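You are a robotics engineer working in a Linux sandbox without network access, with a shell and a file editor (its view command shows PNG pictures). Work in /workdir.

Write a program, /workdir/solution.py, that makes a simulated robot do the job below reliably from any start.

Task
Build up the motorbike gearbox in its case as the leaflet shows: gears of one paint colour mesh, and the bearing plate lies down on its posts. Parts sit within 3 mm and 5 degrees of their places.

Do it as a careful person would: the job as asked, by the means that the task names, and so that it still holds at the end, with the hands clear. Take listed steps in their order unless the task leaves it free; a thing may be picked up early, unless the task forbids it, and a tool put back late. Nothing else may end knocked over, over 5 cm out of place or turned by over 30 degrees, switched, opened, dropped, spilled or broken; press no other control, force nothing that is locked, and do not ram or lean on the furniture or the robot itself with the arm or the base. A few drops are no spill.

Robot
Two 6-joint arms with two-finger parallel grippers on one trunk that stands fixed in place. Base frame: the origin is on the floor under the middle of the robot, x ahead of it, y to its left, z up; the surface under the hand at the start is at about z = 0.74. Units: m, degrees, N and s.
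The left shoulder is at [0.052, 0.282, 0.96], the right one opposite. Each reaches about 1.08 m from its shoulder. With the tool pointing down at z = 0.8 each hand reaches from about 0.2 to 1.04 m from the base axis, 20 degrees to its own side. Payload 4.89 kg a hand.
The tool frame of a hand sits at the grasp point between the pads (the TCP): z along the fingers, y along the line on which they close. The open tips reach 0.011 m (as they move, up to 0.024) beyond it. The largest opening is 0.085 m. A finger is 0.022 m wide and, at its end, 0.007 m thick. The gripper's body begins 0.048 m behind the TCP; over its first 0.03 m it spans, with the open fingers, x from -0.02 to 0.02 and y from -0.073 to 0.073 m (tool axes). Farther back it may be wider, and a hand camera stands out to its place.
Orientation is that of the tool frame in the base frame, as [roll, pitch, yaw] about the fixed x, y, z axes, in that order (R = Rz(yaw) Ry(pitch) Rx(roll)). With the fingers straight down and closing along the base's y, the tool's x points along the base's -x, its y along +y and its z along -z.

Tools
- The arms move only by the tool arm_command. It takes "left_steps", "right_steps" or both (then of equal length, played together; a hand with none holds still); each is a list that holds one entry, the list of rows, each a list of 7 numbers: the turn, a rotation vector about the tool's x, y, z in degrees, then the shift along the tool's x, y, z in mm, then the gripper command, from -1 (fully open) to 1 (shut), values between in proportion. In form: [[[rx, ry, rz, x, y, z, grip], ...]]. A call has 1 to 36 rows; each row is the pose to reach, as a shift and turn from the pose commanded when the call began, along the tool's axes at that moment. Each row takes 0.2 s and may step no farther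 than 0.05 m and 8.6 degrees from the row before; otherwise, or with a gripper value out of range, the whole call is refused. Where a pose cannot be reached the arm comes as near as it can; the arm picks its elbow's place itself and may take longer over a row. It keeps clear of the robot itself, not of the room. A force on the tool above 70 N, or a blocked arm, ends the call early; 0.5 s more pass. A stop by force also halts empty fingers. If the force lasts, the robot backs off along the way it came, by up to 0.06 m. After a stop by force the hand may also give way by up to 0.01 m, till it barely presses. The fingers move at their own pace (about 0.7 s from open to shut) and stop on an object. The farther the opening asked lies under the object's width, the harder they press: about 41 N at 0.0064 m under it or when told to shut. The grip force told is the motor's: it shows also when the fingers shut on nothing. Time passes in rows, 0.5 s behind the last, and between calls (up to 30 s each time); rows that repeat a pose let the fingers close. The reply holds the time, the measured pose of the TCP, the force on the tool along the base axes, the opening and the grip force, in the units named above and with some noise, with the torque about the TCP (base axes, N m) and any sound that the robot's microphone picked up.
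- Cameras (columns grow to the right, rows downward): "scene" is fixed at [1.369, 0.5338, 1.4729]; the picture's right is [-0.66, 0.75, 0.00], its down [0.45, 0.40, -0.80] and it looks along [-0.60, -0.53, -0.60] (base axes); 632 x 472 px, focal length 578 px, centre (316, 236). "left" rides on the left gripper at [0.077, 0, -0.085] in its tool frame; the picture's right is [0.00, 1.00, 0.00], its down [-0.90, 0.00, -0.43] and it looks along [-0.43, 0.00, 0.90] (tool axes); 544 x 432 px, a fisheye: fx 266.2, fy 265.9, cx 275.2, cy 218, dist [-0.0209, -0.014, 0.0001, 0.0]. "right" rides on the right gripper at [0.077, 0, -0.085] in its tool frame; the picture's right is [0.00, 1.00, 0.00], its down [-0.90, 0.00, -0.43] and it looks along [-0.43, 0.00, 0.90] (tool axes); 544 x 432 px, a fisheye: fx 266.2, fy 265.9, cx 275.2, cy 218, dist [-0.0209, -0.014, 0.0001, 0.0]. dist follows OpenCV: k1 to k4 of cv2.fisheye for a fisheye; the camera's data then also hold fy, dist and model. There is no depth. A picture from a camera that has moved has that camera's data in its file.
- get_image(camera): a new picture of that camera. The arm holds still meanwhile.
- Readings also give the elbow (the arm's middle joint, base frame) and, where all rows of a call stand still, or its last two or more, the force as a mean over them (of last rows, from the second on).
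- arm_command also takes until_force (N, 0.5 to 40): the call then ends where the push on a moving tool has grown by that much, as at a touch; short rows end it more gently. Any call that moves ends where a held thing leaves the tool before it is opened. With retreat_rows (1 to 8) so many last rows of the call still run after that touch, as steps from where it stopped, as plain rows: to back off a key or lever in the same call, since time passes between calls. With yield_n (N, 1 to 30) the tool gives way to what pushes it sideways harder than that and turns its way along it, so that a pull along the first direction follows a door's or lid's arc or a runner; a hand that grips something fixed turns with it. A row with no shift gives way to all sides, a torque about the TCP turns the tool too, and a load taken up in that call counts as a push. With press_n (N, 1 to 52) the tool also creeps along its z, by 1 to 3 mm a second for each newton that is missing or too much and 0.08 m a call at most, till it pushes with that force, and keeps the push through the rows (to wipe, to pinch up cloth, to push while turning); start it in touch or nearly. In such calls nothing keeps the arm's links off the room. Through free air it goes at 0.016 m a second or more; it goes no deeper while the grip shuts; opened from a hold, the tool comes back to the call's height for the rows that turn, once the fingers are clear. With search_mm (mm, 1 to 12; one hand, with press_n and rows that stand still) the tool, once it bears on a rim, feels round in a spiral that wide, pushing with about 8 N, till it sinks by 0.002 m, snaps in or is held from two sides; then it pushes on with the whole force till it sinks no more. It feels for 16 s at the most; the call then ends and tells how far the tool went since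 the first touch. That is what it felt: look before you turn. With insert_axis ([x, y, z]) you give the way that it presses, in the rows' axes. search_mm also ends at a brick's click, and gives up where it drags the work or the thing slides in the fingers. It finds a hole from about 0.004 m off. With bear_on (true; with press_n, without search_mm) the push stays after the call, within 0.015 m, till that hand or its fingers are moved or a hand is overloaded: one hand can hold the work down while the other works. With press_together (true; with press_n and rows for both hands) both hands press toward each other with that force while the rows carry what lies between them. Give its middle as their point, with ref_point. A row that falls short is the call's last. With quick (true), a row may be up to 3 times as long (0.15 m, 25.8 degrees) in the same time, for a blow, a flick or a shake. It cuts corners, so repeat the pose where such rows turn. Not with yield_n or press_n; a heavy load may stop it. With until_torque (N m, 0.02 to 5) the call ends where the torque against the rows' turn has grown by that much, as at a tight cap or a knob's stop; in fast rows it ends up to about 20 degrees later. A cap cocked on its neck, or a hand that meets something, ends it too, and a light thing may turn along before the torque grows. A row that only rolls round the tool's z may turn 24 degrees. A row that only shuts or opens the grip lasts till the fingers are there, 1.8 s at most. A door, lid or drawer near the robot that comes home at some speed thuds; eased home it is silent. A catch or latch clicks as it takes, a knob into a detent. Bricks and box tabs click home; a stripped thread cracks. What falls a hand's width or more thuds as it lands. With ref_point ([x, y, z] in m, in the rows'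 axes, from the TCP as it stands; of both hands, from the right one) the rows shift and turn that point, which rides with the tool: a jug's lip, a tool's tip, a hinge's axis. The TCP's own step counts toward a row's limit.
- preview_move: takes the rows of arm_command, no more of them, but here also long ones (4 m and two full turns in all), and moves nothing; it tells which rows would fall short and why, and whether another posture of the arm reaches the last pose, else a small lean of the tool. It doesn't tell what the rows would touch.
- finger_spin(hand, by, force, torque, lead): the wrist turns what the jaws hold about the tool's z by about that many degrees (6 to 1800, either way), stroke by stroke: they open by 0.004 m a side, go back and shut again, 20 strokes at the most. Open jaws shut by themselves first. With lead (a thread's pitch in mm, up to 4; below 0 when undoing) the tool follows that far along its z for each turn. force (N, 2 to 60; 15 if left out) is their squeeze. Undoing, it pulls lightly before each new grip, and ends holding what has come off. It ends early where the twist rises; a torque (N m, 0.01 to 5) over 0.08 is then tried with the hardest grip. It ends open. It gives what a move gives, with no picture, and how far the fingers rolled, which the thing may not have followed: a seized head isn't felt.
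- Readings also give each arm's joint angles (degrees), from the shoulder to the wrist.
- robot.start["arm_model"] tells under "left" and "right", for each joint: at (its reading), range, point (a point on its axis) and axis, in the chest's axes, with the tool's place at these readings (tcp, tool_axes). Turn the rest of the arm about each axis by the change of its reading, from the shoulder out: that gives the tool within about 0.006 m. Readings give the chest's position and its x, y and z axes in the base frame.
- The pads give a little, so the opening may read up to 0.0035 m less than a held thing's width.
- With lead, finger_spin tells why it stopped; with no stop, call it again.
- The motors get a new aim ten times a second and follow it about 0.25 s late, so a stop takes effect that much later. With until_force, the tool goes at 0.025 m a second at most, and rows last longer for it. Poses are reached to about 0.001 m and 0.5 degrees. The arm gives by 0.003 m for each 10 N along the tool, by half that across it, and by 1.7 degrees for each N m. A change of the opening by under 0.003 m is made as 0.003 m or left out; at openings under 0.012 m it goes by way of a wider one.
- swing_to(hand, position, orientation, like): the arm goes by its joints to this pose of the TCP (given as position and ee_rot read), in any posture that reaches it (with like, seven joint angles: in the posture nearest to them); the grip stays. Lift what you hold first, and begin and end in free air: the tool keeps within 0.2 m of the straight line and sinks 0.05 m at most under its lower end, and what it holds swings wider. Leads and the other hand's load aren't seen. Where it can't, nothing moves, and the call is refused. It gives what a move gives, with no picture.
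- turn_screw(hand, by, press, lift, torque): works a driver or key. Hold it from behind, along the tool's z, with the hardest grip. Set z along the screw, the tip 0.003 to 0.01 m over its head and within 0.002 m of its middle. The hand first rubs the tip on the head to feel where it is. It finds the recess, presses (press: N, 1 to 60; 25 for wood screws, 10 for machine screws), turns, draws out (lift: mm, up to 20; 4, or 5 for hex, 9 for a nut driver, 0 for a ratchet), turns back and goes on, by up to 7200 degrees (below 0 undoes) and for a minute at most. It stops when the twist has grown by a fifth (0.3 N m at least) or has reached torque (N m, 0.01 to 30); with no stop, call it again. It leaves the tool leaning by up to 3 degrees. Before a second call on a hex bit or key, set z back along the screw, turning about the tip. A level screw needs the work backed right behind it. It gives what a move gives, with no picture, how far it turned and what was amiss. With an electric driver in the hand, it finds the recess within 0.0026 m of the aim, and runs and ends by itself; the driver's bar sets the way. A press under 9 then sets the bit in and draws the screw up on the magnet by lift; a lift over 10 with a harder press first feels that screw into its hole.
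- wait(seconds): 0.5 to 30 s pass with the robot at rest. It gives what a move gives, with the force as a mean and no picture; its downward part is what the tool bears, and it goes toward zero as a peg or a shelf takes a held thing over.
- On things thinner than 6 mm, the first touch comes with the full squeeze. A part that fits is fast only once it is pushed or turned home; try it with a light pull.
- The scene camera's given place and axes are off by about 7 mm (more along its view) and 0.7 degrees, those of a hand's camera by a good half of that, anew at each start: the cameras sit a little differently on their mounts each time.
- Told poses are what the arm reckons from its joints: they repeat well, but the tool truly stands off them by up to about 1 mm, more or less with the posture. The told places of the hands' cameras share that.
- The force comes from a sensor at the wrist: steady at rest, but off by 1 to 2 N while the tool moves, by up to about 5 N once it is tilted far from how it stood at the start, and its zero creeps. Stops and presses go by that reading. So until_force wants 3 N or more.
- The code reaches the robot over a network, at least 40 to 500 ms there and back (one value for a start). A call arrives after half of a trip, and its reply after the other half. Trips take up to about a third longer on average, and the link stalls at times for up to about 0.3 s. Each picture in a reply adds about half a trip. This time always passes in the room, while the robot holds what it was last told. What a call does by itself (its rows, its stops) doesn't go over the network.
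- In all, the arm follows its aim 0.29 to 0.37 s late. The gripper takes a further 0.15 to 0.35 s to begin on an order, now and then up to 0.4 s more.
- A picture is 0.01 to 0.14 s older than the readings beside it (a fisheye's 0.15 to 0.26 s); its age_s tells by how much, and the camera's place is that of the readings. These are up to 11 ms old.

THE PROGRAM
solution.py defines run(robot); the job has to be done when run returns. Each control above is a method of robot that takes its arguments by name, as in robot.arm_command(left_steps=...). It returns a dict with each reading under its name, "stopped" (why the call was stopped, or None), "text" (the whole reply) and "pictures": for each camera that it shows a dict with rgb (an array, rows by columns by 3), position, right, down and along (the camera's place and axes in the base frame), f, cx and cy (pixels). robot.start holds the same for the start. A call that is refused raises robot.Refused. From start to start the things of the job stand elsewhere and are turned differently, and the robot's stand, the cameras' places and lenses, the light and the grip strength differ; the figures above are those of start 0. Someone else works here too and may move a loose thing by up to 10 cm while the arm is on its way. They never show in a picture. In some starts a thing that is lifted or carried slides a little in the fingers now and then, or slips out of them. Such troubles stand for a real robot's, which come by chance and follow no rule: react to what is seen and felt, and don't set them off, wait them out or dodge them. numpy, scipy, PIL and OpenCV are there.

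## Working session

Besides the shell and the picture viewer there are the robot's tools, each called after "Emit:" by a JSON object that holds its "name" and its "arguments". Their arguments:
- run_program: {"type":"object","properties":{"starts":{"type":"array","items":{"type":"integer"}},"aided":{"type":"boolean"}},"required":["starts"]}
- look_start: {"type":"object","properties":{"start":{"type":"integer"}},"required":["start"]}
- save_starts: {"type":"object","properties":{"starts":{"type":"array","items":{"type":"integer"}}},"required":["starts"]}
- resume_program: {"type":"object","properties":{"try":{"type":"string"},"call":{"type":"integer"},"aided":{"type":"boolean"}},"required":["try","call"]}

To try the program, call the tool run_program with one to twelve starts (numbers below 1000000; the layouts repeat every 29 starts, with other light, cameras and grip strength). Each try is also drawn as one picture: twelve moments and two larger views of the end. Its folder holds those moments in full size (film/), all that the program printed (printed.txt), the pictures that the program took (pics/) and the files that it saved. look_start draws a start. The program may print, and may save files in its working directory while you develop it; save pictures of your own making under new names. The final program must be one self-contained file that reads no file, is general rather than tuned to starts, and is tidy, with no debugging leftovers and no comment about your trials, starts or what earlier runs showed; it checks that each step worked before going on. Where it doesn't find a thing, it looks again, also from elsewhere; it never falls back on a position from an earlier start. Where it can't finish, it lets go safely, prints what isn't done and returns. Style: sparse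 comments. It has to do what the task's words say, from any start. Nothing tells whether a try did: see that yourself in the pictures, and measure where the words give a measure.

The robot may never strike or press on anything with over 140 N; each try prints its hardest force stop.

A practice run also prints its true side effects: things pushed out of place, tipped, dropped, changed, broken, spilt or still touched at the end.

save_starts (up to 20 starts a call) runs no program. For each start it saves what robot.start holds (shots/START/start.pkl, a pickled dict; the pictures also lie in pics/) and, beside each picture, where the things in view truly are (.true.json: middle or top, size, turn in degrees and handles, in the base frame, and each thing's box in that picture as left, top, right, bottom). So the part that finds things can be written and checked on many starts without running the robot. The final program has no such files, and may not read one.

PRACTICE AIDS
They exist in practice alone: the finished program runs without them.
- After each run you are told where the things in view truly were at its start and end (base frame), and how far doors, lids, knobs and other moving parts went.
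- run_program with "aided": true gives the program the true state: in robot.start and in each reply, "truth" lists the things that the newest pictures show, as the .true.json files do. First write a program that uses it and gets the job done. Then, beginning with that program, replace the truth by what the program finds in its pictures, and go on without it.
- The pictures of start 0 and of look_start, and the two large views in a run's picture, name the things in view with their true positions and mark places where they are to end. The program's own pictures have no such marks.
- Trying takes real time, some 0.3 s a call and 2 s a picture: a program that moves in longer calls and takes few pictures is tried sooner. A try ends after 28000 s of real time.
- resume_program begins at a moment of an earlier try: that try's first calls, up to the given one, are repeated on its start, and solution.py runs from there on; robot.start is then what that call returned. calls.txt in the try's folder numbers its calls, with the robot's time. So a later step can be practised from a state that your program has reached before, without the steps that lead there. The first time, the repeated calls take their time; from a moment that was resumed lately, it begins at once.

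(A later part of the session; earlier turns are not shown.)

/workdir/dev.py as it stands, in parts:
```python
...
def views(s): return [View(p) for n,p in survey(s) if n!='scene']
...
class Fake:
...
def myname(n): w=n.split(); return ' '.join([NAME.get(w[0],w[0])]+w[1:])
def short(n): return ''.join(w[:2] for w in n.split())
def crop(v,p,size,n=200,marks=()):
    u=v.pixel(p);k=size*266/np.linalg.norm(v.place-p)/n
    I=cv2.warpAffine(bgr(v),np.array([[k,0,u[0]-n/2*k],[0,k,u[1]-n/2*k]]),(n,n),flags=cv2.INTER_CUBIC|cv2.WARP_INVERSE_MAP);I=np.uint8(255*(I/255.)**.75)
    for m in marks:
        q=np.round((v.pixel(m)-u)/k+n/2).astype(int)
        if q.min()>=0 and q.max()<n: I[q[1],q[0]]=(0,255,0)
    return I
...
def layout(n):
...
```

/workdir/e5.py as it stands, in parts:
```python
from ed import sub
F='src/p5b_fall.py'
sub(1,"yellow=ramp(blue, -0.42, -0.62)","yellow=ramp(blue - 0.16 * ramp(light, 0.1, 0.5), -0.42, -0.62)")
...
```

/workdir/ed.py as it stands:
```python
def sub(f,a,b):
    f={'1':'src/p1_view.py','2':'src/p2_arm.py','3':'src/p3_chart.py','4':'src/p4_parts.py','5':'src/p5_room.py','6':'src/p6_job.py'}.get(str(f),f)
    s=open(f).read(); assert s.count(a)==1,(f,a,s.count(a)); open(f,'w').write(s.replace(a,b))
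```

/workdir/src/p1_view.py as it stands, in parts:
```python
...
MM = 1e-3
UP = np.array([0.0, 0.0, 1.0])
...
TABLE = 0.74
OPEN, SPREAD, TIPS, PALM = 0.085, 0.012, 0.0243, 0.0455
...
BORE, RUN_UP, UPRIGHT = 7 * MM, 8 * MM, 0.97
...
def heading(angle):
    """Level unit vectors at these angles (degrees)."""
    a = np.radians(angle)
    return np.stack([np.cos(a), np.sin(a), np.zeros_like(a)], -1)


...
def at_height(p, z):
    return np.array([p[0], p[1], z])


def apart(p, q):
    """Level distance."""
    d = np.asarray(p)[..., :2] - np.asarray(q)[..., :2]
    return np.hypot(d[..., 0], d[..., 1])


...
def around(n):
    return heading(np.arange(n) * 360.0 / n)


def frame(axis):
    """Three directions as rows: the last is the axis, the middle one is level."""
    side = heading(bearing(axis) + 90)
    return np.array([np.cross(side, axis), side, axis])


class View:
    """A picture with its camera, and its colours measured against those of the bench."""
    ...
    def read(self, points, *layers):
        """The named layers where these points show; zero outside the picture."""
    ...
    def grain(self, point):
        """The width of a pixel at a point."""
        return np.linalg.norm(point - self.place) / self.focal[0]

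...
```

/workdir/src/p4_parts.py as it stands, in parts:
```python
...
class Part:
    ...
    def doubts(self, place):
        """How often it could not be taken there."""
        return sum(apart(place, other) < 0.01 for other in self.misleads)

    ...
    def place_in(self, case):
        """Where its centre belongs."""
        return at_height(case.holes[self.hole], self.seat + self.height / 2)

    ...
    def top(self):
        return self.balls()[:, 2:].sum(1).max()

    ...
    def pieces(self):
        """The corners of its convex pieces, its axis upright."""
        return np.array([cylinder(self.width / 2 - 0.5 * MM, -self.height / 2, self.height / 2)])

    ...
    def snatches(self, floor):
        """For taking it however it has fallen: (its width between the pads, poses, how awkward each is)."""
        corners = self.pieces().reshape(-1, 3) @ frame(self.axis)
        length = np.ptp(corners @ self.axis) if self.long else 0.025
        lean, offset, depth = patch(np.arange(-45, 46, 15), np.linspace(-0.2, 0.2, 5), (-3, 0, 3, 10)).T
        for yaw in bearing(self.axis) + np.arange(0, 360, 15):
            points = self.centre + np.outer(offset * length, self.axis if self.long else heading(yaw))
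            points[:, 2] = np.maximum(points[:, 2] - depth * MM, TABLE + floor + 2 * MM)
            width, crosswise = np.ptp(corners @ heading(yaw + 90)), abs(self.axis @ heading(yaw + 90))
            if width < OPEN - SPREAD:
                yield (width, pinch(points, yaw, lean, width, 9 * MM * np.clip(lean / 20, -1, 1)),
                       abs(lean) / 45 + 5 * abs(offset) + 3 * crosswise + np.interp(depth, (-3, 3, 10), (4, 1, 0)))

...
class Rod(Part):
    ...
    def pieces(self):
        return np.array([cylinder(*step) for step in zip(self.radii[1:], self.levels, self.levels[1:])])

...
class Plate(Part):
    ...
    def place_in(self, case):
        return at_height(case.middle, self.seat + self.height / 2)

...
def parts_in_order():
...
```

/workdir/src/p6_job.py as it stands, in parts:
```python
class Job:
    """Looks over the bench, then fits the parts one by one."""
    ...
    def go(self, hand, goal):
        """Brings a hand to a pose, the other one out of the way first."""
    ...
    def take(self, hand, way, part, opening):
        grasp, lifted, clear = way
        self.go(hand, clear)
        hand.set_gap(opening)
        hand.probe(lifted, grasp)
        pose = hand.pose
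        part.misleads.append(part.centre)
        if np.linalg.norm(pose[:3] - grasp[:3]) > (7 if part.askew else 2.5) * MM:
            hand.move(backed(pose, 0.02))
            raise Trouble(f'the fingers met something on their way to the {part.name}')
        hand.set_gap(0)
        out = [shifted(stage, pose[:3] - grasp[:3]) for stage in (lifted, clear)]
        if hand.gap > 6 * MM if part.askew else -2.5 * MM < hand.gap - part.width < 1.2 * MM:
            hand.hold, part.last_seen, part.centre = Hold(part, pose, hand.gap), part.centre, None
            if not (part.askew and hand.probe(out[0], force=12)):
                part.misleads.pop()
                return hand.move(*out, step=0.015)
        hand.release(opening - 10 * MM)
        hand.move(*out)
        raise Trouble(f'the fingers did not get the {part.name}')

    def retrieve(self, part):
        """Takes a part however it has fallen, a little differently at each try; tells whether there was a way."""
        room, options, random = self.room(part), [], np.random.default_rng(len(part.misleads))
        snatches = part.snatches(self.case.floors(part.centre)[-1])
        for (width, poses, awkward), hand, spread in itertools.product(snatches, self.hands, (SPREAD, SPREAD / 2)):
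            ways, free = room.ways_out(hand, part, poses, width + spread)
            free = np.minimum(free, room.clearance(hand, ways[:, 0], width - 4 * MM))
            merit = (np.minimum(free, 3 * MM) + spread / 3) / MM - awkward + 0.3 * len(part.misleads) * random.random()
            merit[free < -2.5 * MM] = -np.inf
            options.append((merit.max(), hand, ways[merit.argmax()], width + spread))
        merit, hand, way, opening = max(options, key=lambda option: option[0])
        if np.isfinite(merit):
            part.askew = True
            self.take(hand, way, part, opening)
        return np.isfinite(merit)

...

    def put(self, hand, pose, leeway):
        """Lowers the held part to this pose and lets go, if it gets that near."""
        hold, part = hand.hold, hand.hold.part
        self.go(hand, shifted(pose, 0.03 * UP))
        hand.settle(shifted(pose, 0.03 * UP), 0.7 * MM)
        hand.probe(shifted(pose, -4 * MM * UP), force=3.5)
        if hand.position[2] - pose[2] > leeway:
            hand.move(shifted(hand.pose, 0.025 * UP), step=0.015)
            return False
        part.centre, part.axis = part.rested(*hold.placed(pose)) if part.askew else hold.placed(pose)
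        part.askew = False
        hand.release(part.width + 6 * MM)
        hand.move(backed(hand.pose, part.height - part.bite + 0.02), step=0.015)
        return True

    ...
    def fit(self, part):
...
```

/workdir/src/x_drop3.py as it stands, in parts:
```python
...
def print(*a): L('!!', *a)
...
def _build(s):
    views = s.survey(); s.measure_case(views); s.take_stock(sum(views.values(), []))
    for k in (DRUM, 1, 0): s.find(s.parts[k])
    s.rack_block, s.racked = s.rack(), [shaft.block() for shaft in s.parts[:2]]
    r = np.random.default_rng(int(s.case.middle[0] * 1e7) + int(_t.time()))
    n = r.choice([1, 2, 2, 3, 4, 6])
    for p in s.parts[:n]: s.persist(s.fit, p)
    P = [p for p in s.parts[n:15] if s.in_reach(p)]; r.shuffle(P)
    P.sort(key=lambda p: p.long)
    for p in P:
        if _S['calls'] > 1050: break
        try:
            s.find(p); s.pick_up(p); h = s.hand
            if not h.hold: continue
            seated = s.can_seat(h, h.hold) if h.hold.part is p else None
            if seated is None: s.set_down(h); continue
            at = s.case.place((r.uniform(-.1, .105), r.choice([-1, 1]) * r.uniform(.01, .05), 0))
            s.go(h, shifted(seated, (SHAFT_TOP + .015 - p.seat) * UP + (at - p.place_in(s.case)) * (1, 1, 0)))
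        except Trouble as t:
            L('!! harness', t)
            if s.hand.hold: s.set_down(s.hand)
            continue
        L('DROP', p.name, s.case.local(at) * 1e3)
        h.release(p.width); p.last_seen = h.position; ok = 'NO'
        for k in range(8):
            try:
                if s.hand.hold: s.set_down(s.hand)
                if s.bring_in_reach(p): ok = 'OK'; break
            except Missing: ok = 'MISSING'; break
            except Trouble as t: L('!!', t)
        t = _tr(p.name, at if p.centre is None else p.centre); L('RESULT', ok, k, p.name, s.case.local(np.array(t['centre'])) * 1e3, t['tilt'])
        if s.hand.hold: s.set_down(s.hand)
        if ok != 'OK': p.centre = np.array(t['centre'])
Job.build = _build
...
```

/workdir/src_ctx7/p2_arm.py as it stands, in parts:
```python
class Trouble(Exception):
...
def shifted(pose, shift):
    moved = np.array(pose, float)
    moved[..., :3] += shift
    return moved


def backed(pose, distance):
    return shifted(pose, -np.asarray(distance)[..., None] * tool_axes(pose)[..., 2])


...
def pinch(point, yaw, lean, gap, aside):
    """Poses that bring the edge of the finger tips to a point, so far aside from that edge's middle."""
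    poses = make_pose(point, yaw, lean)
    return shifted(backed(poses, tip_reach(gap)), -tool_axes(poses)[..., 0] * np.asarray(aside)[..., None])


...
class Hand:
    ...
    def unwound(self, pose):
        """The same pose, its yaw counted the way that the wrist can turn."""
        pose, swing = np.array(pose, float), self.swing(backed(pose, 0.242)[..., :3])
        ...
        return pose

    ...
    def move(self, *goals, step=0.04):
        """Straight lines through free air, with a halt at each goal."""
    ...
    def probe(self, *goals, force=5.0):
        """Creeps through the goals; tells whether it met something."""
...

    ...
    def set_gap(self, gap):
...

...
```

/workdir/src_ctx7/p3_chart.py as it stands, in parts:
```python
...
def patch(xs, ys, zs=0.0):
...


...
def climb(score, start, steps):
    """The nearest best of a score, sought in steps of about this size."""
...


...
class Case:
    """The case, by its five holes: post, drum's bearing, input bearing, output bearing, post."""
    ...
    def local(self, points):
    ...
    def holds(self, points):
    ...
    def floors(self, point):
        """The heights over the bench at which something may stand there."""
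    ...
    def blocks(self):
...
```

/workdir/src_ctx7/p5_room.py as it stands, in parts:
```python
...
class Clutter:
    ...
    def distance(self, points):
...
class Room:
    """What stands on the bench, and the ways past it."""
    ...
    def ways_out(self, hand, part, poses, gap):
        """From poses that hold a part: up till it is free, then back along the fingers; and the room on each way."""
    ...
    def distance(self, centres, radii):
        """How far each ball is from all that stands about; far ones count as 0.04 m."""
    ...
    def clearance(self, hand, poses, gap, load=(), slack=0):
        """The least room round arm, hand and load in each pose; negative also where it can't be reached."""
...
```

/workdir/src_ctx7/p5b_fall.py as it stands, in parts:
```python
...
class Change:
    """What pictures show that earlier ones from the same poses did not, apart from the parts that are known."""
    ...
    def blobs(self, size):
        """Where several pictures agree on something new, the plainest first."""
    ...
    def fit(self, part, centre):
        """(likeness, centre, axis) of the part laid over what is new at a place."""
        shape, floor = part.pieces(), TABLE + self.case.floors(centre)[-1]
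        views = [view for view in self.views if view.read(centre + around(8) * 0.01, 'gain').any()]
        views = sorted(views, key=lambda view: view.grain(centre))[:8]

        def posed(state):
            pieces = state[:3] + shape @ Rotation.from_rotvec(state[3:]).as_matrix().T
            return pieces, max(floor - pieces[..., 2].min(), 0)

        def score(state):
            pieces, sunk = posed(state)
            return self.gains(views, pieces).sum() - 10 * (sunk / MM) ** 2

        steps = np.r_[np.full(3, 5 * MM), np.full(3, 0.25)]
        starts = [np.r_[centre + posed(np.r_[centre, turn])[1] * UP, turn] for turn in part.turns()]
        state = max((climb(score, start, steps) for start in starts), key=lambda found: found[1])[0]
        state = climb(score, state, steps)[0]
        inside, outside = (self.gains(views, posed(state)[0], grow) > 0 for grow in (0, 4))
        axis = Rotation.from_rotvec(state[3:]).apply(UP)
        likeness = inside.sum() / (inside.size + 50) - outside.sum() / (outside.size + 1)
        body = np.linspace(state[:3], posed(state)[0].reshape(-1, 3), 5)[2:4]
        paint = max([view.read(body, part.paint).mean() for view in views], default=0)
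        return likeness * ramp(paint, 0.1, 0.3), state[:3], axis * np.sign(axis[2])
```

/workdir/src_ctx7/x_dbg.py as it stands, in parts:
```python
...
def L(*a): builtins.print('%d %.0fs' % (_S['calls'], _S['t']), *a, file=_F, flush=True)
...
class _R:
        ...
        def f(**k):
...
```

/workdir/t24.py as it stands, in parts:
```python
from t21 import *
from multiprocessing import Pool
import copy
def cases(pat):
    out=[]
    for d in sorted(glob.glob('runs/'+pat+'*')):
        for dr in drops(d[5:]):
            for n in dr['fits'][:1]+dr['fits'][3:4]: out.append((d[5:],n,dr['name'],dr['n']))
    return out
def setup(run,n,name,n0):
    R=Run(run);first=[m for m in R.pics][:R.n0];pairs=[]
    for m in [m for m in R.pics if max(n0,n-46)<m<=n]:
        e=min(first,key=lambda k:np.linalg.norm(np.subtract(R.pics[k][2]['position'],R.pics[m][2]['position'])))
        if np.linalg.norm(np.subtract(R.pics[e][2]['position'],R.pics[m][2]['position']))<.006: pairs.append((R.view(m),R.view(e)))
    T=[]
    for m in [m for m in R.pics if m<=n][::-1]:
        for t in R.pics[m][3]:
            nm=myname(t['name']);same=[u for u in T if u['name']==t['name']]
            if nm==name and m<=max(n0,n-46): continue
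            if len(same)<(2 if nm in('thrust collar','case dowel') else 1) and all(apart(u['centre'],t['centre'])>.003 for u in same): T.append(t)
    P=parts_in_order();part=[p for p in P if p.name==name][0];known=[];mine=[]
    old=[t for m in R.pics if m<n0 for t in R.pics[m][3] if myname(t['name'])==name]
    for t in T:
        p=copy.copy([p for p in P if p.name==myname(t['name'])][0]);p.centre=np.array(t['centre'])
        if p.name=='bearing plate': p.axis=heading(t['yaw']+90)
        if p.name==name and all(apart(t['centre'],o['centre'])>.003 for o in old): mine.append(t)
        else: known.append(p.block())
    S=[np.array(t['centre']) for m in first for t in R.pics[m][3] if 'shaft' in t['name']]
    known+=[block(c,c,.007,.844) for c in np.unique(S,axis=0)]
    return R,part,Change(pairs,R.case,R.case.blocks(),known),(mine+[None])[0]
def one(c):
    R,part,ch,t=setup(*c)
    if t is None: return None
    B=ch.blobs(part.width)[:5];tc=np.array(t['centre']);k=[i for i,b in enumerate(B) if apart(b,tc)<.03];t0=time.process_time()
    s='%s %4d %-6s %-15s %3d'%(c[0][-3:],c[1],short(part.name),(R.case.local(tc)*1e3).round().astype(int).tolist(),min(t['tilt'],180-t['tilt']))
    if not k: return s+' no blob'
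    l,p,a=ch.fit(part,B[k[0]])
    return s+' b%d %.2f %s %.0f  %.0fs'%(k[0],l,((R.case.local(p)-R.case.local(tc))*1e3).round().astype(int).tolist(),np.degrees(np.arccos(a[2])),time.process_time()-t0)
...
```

```bash
cd /workdir && df -h /workdir /tmp | tail -2; python3 - <<'E'
s=open('t24.py').read()
s=s.replace("    for t in T:\n        p=copy","    for t in [t for t in T if myname(t['name']) in [p.name for p in P]]:\n        p=copy")
s=s[:s.index('def one(c)')]+'''def cache(c):
    R,part,ch,t=setup(*c)
    B=ch.blobs(part.width)[:5]
    if t is None:
        K={('145',346):(-76,29,18),('151',588):(80,23,17)}.get((c[0][-3:],c[3]))
        if K is None: return
        t=dict(centre=R.case.place(np.array(K)*MM),tilt=0)
    tc=np.array(t['centre'])
    V=sorted([v for v in ch.views if v.read(tc+around(8)*.01,'clear').any()],key=lambda v:v.grain(tc))[:11]
    pickle.dump((c,[(v.picture,v.tint,v.place,v.axes,v.layers['gain'].astype('f2'),v.layers['hidden'].astype('f2')) for v in V],(R.case.middle,R.case.angle),B,t),open('/tmp/fit/%s_%04d.pkl'%(c[0][-3:],c[1]),'wb'))
if __name__=='__main__':
    with Pool(2) as p: p.map(cache,cases(sys.argv[1]),1)
'''
open('t24.py','w').write(s)
open('t25.py','w').write('''from t21 import *
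from multiprocessing import Pool
def load(f):
    c,W,case,B,t=pickle.load(open(f,'rb'));ch=Change([],Case(*case),Case(*case).blocks(),[])
    for p,tint,place,axes,g,h in W:
        v=View(p,tint);v.place,v.axes=place,axes;v.layers.update(gain=np.float32(g),hidden=np.float32(h));ch.views.append(v)
    return c,ch,[p for p in parts_in_order() if p.name==c[2]][0],B,t
def one(f):
    c,ch,part,B,t=load(f);tc=np.array(t['centre']);k=[i for i,b in enumerate(B) if apart(b,tc)<.03];t0=time.process_time();L=ch.case.local
    s='%s %s %s %d'%(f[9:-4],short(part.name),' '.join('%.0f'%x for x in L(tc)*1e3),min(t['tilt'],180-t['tilt']))
    if not k: return s+' no blob'
    l,p,a=ch.fit(part,B[k[0]])
    return s+': b%d %.2f (%s) %.0f'%(k[0],l,' '.join('%.0f'%x for x in (L(p)-L(tc))*1e3),np.degrees(np.arccos(a[2])))
if __name__=='__main__':
    F=sorted(sum([glob.glob('/tmp/fit/%s*.pkl'%a) for a in sys.argv[1:]],[]));t0=time.time()
    with Pool(2) as p: print('\\n'.join(p.map(one,F,1)),'\\n%.0fs'%(time.time()-t0))
''')
E
mkdir -p /tmp/fit; export OMP_NUM_THREADS=1; (python3 t24.py 037 && python3 t25.py '') 2>&1 | tail -60
```

```text
/dev/vda        252G  8.8G   73G  11% /
/dev/vda        252G  8.8G   73G  11% /
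141_0211 thco -26 16 23 90: b0 0.89 (1 0 2) 89
141_0347 cado 51 -16 17 90: b1 0.33 (1 -22 1) 83
141_0467 cado -26 40 17 90: b2 0.61 (1 1 0) 88
141_0536 reinge -437 -60 19 90: b0 0.70 (3 -2 -0) 87
141_0671 yeouge 33 75 17 30: b0 0.84 (0 -1 0) 32
142_0202 thco 12 29 17 0: b0 0.80 (-2 3 5) 28
142_0349 thco 12 29 17 0: b0 0.84 (-2 3 4) 19
142_0604 whinge 80 -30 18 0: b0 0.51 (-25 -6 2) 8
142_0746 whinge 85 -25 18 0: b0 0.43 (-23 -8 11) 60
142_1020 reouge -29 -34 27 25: b0 0.62 (0 0 -2) 34
142_1098 yeinge 61 -33 36 25: b0 0.54 (-2 1 -9) 11
142_1233 yeinge 55 -29 18 0: b0 0.63 (1 -4 1) 2
143_0235 cado 27 25 17 90: b1 0.55 (-10 -6 2) 81
143_0358 cado 27 25 17 90: b1 0.44 (-6 6 0) 88
143_0429 thco 65 -30 17 0: b0 0.52 (-1 -3 1) 7
143_0571 thco 79 -25 17 0: b0 0.44 (-2 -3 3) 12
143_0771 reinge 79 28 24 23: b0 0.41 (4 2 -6) 1
143_0909 reinge 72 26 18 0: b0 0.46 (1 1 -2) 0
143_1012 blouge -67 -26 29 39: b0 0.55 (1 2 -2) 29
145_0184 cado 36 12 45 0: b0 0.66 (-0 -0 -0) 1
145_0396 yeinge -76 29 18 0: b1 0.53 (2 2 1) 9
145_0545 yeinge -76 29 18 0: b1 0.57 (2 2 -1) 1
146_0293 yeouge -12 -73 18 32: b0 0.81 (1 0 -2) 33
146_0387 cado -33 -27 17 90: b0 0.47 (-1 -0 1) 86
146_0519 blinge 138 -7 16 31: b0 0.72 (0 -1 -1) 29
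146_0608 blouge 75 28 24 22: b0 0.48 (7 -0 -7) 0
146_0745 blouge 62 27 24 21: b0 0.45 (9 -2 -6) 2
146_0851 cado -80 -34 17 90: b0 0.61 (2 -1 -0) 88
146_0992 cado -80 -30 17 90: b0 0.61 (3 2 1) 89
147_0259 reinge -38 33 25 28: b0 0.59 (3 -1 -1) 37
147_0355 yeinge -60 24 29 90: b0 0.36 (-5 -1 -0) 76
147_0507 yeinge -68 29 29 90: b0 0.65 (3 -1 -0) 62
147_0805 thco -30 -23 17 0: b0 0.74 (-0 -1 2) 10
151_0207 cado -38 -35 17 90: b0 0.49 (1 -1 -1) 86
151_0297 cado -95 22 31 90: b0 0.62 (1 -1 0) 85
151_0381 reouge 79 -34 45 88: b0 0.34 (5 4 -6) 72
151_0638 thco 80 23 17 0 no blob
151_0777 thco 80 23 17 0 no blob 
51s
```

```bash
cd /workdir && cat > t26.py <<'E'
from t25 import *
rows=[]
for n in sys.argv[1:]:
    c,ch,part,B,t=load('/tmp/fit/%s.pkl'%n);p=np.array(t['centre']);k=[b for b in B if apart(b,p)<.03]
    l,q,a=ch.fit(part,(k+[p])[0]);marks=q+np.vstack([around(40)*part.width/2+z*part.height/2*UP for z in(-1,1)])@frame(a)
    V=ch.views[:9];rows.append(np.hstack([crop(v,p,.08,130,marks) for v in V]))
    for v in V: v.picture=dict(v.picture,rgb=np.repeat(np.uint8(np.clip(v.layers['gain']*100+100,0,255))[...,None],3,2))
    rows.append(np.hstack([crop(v,p,.08,130) for v in V]))
cv2.imwrite('v/a.png',np.vstack(rows))
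E
rm -f v/a.png; python3 t26.py 142_0202 142_0604 146_0608 151_0638
```

```text
(no output)
```

View /workdir/v/a.png

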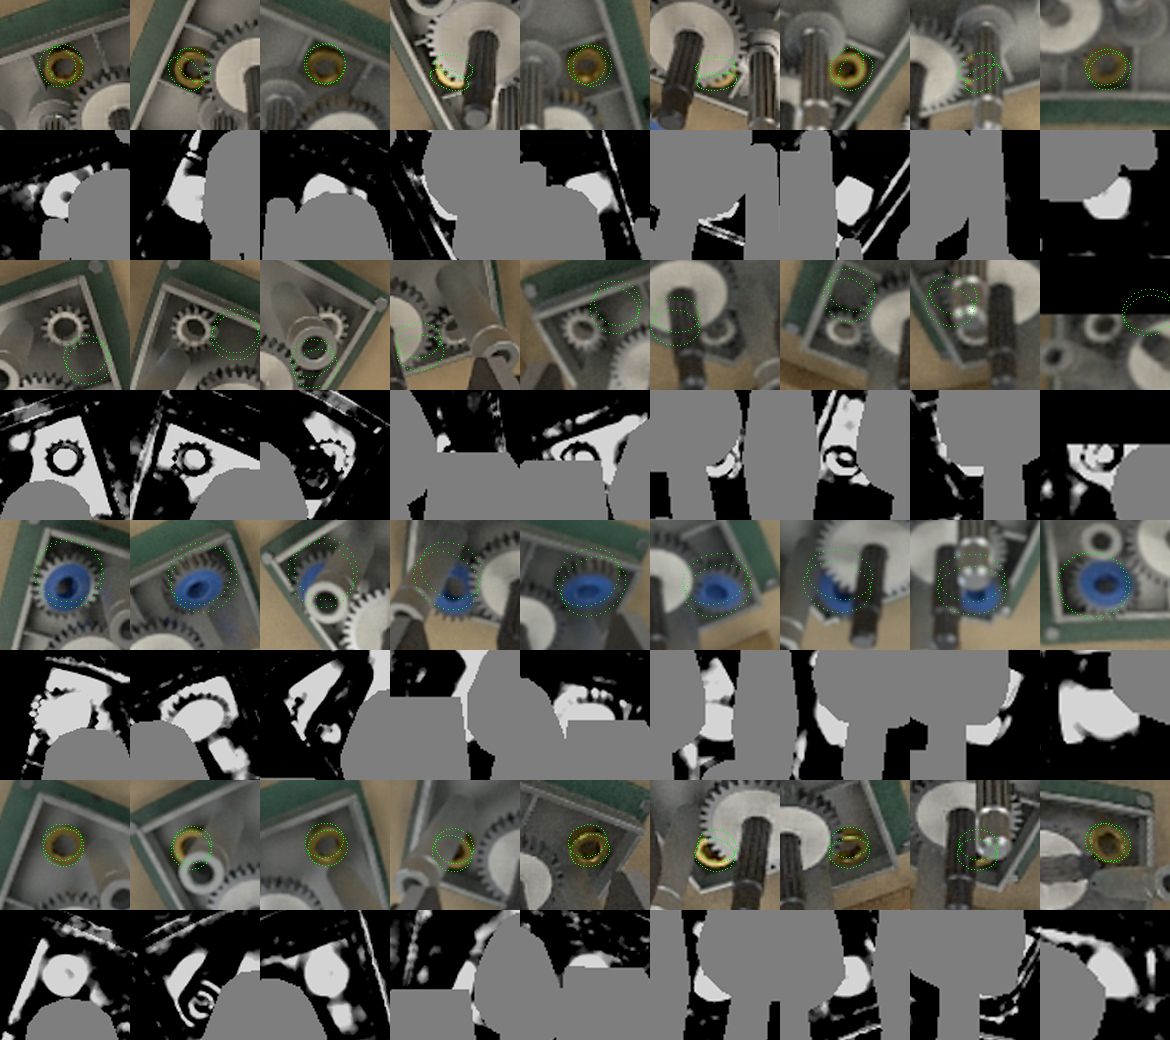

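```bash
cd /workdir && cat > e11.py <<'E'
from ed import sub
F='src/p5b_fall.py'
sub(F,'''        views = sorted(views, key=lambda view: view.grain(centre))[:8]

        def posed''','''        views = sorted(views, key=lambda view: view.grain(centre))[:8]
        if isinstance(part, Ring) and self.case.holds(centre) and views:
            found = self.fit_face(part, views, centre)
            if found[0] > FACE:
                return found
        return self.fit_outline(part, views, centre)

    @staticmethod
    def fit_face(ring, views, centre):
        """In the case, shadows hide a ring's outline, but not its painted face."""
        radii = np.array([BORE - 2 * MM, BORE + 1.5 * MM, ring.painted - 2 * MM, ring.painted + 2 * MM])
        circles = around(16) * radii[:, None, None]
        for view in views:
            bright = view.layers[ring.paint] * np.float32(np.max([view.layers[name] for name in 'rgb'], 0))
            view.layers['face'] = bright / (ndimage.maximum_filter(bright, int(0.016 / view.grain(centre))) + 2000)

        def contrast(tops, turn):
            points = tops[..., None, None, :] + circles @ Rotation.from_rotvec([*turn, 0]).as_matrix().T
            face, hidden, clear = np.swapaxes([view.read(points, 'face', 'hidden', 'clear') for view in views], 0, 1)
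            seen = clear * (hidden < points[..., 2] + 4 * MM)
            return (face * seen).sum((0, -1)) / (seen.sum((0, -1)) + 8) @ (-1, 1, 1, -1)

        line = np.arange(-30, 31, 2.5) * MM
        tops = at_height(centre, TABLE) + patch(line, line, np.arange(23, 45, 4) * MM)
        start = np.r_[tops[contrast(tops, (0, 0)).argmax()], 0, 0]
        state, likeness = climb(lambda s: contrast(s[:3], s[3:]), start, np.r_[np.full(3, 3 * MM), 0.3, 0.3])
        axis = Rotation.from_rotvec([*state[3:], 0]).apply(UP)
        return likeness, state[:3] - axis * ring.height / 2, axis

    def fit_outline(self, part, views, centre):
        shape, floor = part.pieces(), TABLE + self.case.floors(centre)[-1]

        def posed''')
sub(F,'''        shape, floor = part.pieces(), TABLE + self.case.floors(centre)[-1]
        views = [''','''        views = [''')
s=open(F).read();open(F,'w').write(s.replace('> FACE','> 0'))
E
python3 e11.py; python3 - <<'E'
import pickle,numpy as np
for n in('0638','0777'):
    f='/tmp/fit/151_%s.pkl'%n;d=list(pickle.load(open(f,'rb')));d[3]=[np.array(d[4]['centre'])+.004];pickle.dump(d,open(f,'wb'))
E
cd /tmp/fit; mkdir -p ../fit2; mv 141_0347* 141_0467* 141_0536* 141_0671* 143_0235* 143_0358* 145_0184* 146_0293* 146_0387* 146_0519* 146_0851* 146_0992* 151_0207* 151_0297* ../fit2; cd /workdir; OMP_NUM_THREADS=1 python3 t25.py ''
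```

```text
141_0211 thco -26 16 23 90: b0 0.29 (4 -1 1) 25
142_0202 thco 12 29 17 0: b0 0.86 (-1 1 0) 3
142_0349 thco 12 29 17 0: b0 0.82 (-1 1 -0) 2
142_0604 whinge 80 -30 18 0: b0 0.65 (-1 -0 -1) 6
142_0746 whinge 85 -25 18 0: b0 0.69 (-1 0 -0) 12
142_1020 reouge -29 -34 27 25: b0 1.14 (0 -1 -0) 24
142_1098 yeinge 61 -33 36 25: b0 1.13 (-0 0 1) 25
142_1233 yeinge 55 -29 18 0: b0 0.68 (-1 -0 -1) 3
143_0429 thco 65 -30 17 0: b0 0.90 (0 -2 -1) 3
143_0571 thco 79 -25 17 0: b0 0.97 (1 -0 -1) 5
143_0771 reinge 79 28 24 23: b0 0.99 (1 1 0) 22
143_0909 reinge 72 26 18 0: b0 0.88 (0 -0 -0) 4
143_1012 blouge -67 -26 29 39: b0 0.88 (0 0 -0) 39
145_0396 yeinge -76 29 18 0: b1 1.05 (4 -1 0) 10
145_0545 yeinge -76 29 18 0: b1 1.08 (6 -0 0) 10
146_0608 blouge 75 28 24 22: b0 0.85 (0 1 1) 21
146_0745 blouge 62 27 24 21: b0 0.80 (0 2 -0) 23
147_0259 reinge -38 33 25 28: b0 1.13 (-0 -0 0) 28
147_0355 yeinge -60 24 29 90: b0 0.23 (4 -7 -11) 25
147_0507 yeinge -68 29 29 90: b0 0.19 (14 0 4) 17
147_0805 thco -30 -23 17 0: b0 0.94 (-0 -1 -1) 3
151_0381 reouge 79 -34 45 88: b0 0.25 (12 2 -18) 14
151_0638 thco 80 23 17 0: b0 1.00 (1 1 -1) 7
151_0777 thco 80 23 17 0: b0 0.84 (1 1 -1) 6 
7s
```

```bash
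cd /workdir && sed -i 's/if found\[0\] > 0:/if found[0] > 0.45:/' src/p5b_fall.py && python3 - <<'E'
from ed import sub
sub(4,'''            points[:, 2] = np.maximum(points[:, 2] - depth * MM, TABLE + floor + 2 * MM)
''','''            points[:, 2] = np.clip(points[:, 2] - depth * MM, TABLE + floor + 2 * MM, self.top() - 5 * MM)
''')
s=open('src/p6_job.py').read()
a=s.index('    def retrieve(self');b=s.index('    def put(self')
s=s[:a]+'''    def choose_snatch(self, part, hands, spreads):
        """(merit, hand, poses from the grasp outward, opening) however the part has fallen; it differs at each try."""
        room, options, random = self.room(part), [], np.random.default_rng(len(part.misleads))
        snatches = part.snatches(self.case.floors(part.centre)[-1])
        for (width, poses, awkward), hand, spread in itertools.product(snatches, hands, spreads):
            ways, free = room.ways_out(hand, part, poses, width + spread)
            free = np.minimum(free, room.clearance(hand, ways[:, 0], width - 2 * MM))
            merit = (np.minimum(free, 3 * MM) + spread / 3) / MM - awkward + 0.3 * len(part.misleads) * random.random()
            merit[free < -2.5 * MM] = -np.inf
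            options.append((merit.max(), hand, ways[merit.argmax()], width + spread))
        return max(options, key=lambda option: option[0])

    def retrieve(self, part):
        """Takes a part however it has fallen; tells whether there was a way."""
        merit, hand, way, opening = self.choose_snatch(part, self.hands, (SPREAD, SPREAD / 2))
        if np.isfinite(merit):
            part.askew = True
            self.take(hand, way, part, opening)
        return np.isfinite(merit)

    def plan_drag(self, part):
        """(hand, pose with the shut finger tips on the part, stroke) that draws it to where it can be taken best."""
        room, balls, centre, options = self.room(part), part.balls(), part.centre, []
        yaw, lean, offset = patch(self.case.angle + np.arange(0, 360, 30), np.arange(-45, 46, 15), (-0.35, 0, 0.35)).T
        points = centre + min(part.width, part.height) / 2 * UP + heading(yaw) * offset[:, None] * part.width
        poses = pinch(points, yaw, lean, 0, 10 * MM * np.sign(lean))
        for angle, length in itertools.product(self.case.angle + np.arange(0, 360, 20), (0.007, 0.014, 0.022, 0.032)):
            path = np.linspace(np.zeros(3), length * heading(angle), 5)
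            gaps = room.distance(balls[:, :3] + path[:, None], balls[:, 3]).min(1)
            for hand in self.hands if gaps.min() > min(gaps[0], 0) - 2 * MM else ():
                free = np.min([room.clearance(hand, hand.unwound(shifted(poses, shift)), -5 * MM)
                               for shift in (0.02 * UP, *path[::2])], 0)
                if free.max() > -MM:
                    pose = hand.unwound(poses[np.argmax(np.minimum(free / MM, 3) - abs(lean) / 45 - abs(offset))])
                    part.centre = centre + path[-1]
                    merit = max(self.choose_snatch(part, [hand], [SPREAD / 2])[0], -15) + min(gaps[-1] / MM, 2)
                    options.append((merit - part.doubts(part.centre), hand, pose, path[-1]))
                    break
        part.centre = centre
        return max(options, key=lambda option: option[0])[1:] if options else None

    def drag(self, part):
        plan = self.plan_drag(part)
        part.misleads += [part.centre] * (1 if plan else 3)
        if plan is None:
            raise Trouble(f'the {part.name} lies where the fingers cannot get at it')
        hand, pose, stroke = plan
        hand.set_gap(0)
        self.go(hand, shifted(pose, 0.02 * UP))
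        if hand.probe(shifted(pose, -6 * MM * UP)):
            pose = shifted(hand.pose, -2 * MM * UP)
            hand.probe(pose, shifted(pose, stroke), force=20)
        hand.move(shifted(hand.pose, 4 * MM * UP), backed(shifted(hand.pose, 4 * MM * UP), 0.02), step=0.015)

'''+s[b:]
open('src/p6_job.py','w').write(s)
sub(6,'''        self.go(hand, clear)
        hand.set_gap(opening)
''','''        hand.set_gap(opening)
        self.go(hand, clear)
''')
sub(6,"hand.probe(out[0], force=12)","hand.probe(out[0], force=25)")
E
cat > t27.py <<'E'
from dev import *
from multiprocessing import Pool
def one(a):
    lay,k,seed=a;r=np.random.default_rng(seed);j=Job(Fake());j.case,j.leaflets=layout(lay);j.fixed=j.case.blocks()
    for p in j.parts[:k]: p.centre=p.place_in(j.case);p.fitted=True
    p=j.parts[k];p.askew=True;R=Room([],j.fixed,None)
    for _ in range(20000):
        p.centre=j.case.place((r.uniform(-.09,.1),r.uniform(-.042,.042),.012+min(p.width,p.height)/2+.002*p.long))
        if isinstance(p,Rod): p.axis=heading(r.uniform(0,360))
        b=p.balls()
        if R.distance(b[:,:3],b[:,3]).min()>0: break
    else: return None
    f=lambda q:'%.0f,%.0f'%tuple(j.case.local(q)[:2]*1e3);s='L%d %s %s'%(lay,short(p.name),f(p.centre));t=time.process_time()
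    for n in range(4):
        m,h,w,o=j.choose_snatch(p,j.hands,(SPREAD,SPREAD/2))
        if np.isfinite(m): s+=' OK(%.0f free %.1f l%d)'%(m,1e3*j.room(p).clearance(h,w,o).min(),w[0,4]);break
        plan=j.plan_drag(p);p.misleads.append(p.centre)
        if not plan: s+=' NODRAG';break
        p.centre=p.centre+plan[2];s+=' > '+f(p.centre)
    return s+' %.0fs'%(time.process_time()-t)
if __name__=='__main__':
    A=[((5*i+k)%29,k,100*k+i) for k in map(int,sys.argv[2:]) for i in range(int(sys.argv[1]))]
    with Pool(2) as p: print(' | '.join(x for x in p.map(one,A,1) if x))
E
OMP_NUM_THREADS=1 timeout 570 python3 t27.py 7 1 3 5 10 12
```

```text
L1 oush 29,-35 > 46,-49 OK(7 free 5.5 l0) 15s | L6 oush -20,-37 OK(-5 free -1.9 l-15) 1s | L11 oush -28,30 > -52,50 OK(7 free 5.4 l0) 11s | L16 oush 13,-31 > 37,-52 OK(7 free 7.0 l0) 15s | L21 oush 54,27 OK(-4 free 0.7 l15) 1s | L26 oush 24,24 > 40,52 OK(7 free 7.5 l0) 15s | L2 oush -32,-25 > -48,-53 OK(7 free 5.1 l0) 14s | L3 whinge 53,28 > 75,28 OK(-6 free -2.4 l30) 10s | L8 whinge 54,-27 > 58,-33 OK(-4 free -2.0 l-45) 17s | L13 whinge -31,-31 OK(2 free -0.9 l45) 2s | L18 whinge 63,-19 > 80,-33 > 74,-36 OK(0 free -2.3 l0) 21s | L23 whinge -43,-31 OK(3 free -0.2 l0) 2s | L28 whinge -65,-30 OK(3 free 1.1 l0) 2s | L4 whinge -62,30 OK(5 free 1.9 l15) 2s | L5 yeinge 18,30 > 12,61 OK(5 free 4.3 l15) 19s | L10 yeinge -76,28 > -69,30 > -62,30 OK(3 free 0.8 l0) 9s | L15 yeinge 62,-25 > 68,-56 OK(4 free 2.1 l-30) 25s | L20 yeinge 81,-29 > 97,-57 OK(6 free 4.9 l15) 24s | L25 yeinge 74,29 > 90,57 OK(3 free 1.6 l15) 37s | L1 yeinge -34,29 OK(1 free -1.8 l0) 2s | L6 yeinge 62,-25 > 72,-34 > 79,-34 > 86,-34 > 108,-34 35s | L10 thco 10,-26 NODRAG 8s | L15 thco -54,30 OK(5 free 2.2 l15) 3s | L20 thco -54,-32 OK(6 free 2.8 l-15) 2s | L25 thco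 -49,-30 OK(2 free -0.2 l-15) 2s | L1 thco 28,28 NODRAG 8s | L6 thco 89,-28 > 120,-39 OK(-2 free -0.5 l15) 24s | L11 thco -33,-22 > -30,-28 > -62,-28 OK(2 free -1.0 l15) 22s | L12 cado 20,-34 NODRAG 6s | L17 cado -5,-25 OK(-5 free -2.5 l45) 4s | L22 cado -50,31 OK(0 free 0.0 l30) 3s | L27 cado -50,-34 OK(2 free 1.1 l15) 3s | L3 cado 40,-29 NODRAG 9s | L8 cado 63,-31 > 76,-36 OK(-4 free -2.3 l30) 26s | L13 cado -57,32 OK(4 free 1.5 l15) 3s
```

```bash
cd /workdir && python3 - <<'E'
from ed import sub
sub(6,'''            path = np.linspace(np.zeros(3), length * heading(angle), 5)
            gaps = room.distance(balls[:, :3] + path[:, None], balls[:, 3]).min(1)
            for hand in self.hands if gaps.min() > min(gaps[0], 0) - 2 * MM else ():
''','''            path = np.linspace(np.zeros(3), length * heading(angle), 9)
            gaps = room.distance(balls[:, :3] + path[:, None], balls[:, 3])
            for hand in self.hands if (gaps > np.minimum(gaps[0], 0) - 2 * MM).all() else ():
''')
sub(6,"*path[::2])","*path[::4])")
sub(6,"min(gaps[-1] / MM, 2)","min(gaps[-1].min() / MM, 2)")
sub('t27.py',"j.fixed=j.case.blocks()","j.fixed=j.case.blocks();j.rack_block=[]")
E
OMP_NUM_THREADS=1 timeout 570 python3 t27.py 7 1 3 5 10 12
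```

```text
L1 oush 29,-35 > 36,-35 OK(0 free -1.9 l15) 8s | L6 oush -20,-37 OK(-4 free -1.9 l-15) 1s | L11 oush -28,30 > -29,37 OK(-6 free -1.7 l-30) 5s | L16 oush 13,-31 > 26,-36 OK(-2 free -1.2 l-15) 10s | L21 oush 54,27 OK(-4 free 0.7 l15) 1s | L26 oush 24,24 > 41,38 OK(1 free -1.6 l15) 10s | L2 oush -32,-25 > -30,-39 OK(-3 free -1.0 l-15) 9s | L3 whinge 53,28 > 75,28 OK(-0 free -1.5 l0) 8s | L8 whinge 54,-27 > 76,-27 OK(-2 free -2.3 l-30) 15s | L13 whinge -31,-31 OK(2 free -0.4 l15) 2s | L18 whinge 63,-19 > 74,-28 OK(0 free -1.3 l0) 12s | L23 whinge -43,-31 OK(6 free 1.7 l0) 2s | L28 whinge -65,-30 OK(3 free 1.1 l0) 2s | L4 whinge -62,30 OK(5 free 1.9 l15) 2s | L5 yeinge 18,30 > -14,30 OK(1 free -2.3 l15) 9s | L10 yeinge -76,28 > -69,30 > -62,30 OK(3 free 0.8 l0) 9s | L15 yeinge 62,-25 > 76,-30 OK(-4 free -1.7 l-45) 14s | L20 yeinge 81,-29 > 75,-27 > 81,-29 > 75,-27 > 81,-29 18s | L25 yeinge 74,29 > 81,29 > 74,29 > 81,29 > 74,29 24s | L1 yeinge -34,29 OK(4 free 0.7 l0) 2s | L6 yeinge 62,-25 > 75,-30 > 81,-27 > 74,-27 > 81,-27 27s | L10 thco 10,-26 NODRAG 5s | L15 thco -54,30 OK(5 free 2.2 l15) 3s | L20 thco -54,-32 OK(6 free 2.8 l-15) 2s | L25 thco -49,-30 OK(3 free 0.0 l-15) 2s | L1 thco 28,28 NODRAG 5s | L6 thco 89,-28 > 76,-32 OK(1 free -2.5 l-15) 19s | L11 thco -33,-22 > -30,-28 > -62,-28 OK(2 free -1.0 l15) 23s | L12 cado 20,-34 NODRAG 6s | L17 cado -5,-25 OK(-5 free -2.5 l45) 4s | L22 cado -50,31 OK(0 free 0.0 l30) 3s | L27 cado -50,-34 OK(2 free 1.1 l15) 3s | L3 cado 40,-29 NODRAG 5s | L8 cado 63,-31 > 77,-31 OK(-3 free -2.0 l15) 29s | L13 cado -57,32 OK(4 free 1.5 l15) 3s
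```

```bash
cd /workdir && python3 - <<'E'
from ed import sub
sub(6,"merit[free < -2.5 * MM] = -np.inf","merit[free < -(2.5 + 0.3 * part.doubts(part.centre)) * MM] = -np.inf")
sub('src/x_drop3.py',"    P.sort(key=lambda p: p.long)\n","    P.sort(key=lambda p: (p.name == 'selector drum', p.width > .04, p.tight))\n")
sub('src/x_drop3.py',"r.uniform(-.1, .105), r.choice([-1, 1]) * r.uniform(.01, .05), 0","r.uniform(-.085, .09), r.choice([-1, 1]) * r.uniform(.026, .034), 0")
sub('src/x_drop3.py',"        except Trouble as t:\n            L('!! harness', t)","""            D = shifted(np.tile(h.pose, (20, 1)), -np.arange(20)[:, None] * .005 * UP)
            good = np.logical_and.accumulate(s.room().clearance(h, D, p.width + .012, h.hold.balls) > .002)
            if good.sum() > 1: h.move(D[good][-1])
        except Trouble as t:
            L('!! harness', t)""")
sub('src/x_drop3.py',"[1, 2, 2, 3, 4, 6]","[1, 3, 3, 5]")
sub('src/x_drop3.py',"        if ok != 'OK': p.centre = np.array(t['centre'])","        if ok != 'OK': p.centre = p.misleads[-1] if p.misleads else at")
E
sh mk.sh "src/x_dbg.py src/x_drop3.py"; timeout 500 python3 kin.py 3 2>&1 | tail -3
```

```text
3 330 10s insh:l oush:l whinge:r+15 yeinge:r+5 blinge:r+25 thco:l+30 cado:r+10 sedr:r bepl:l
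```

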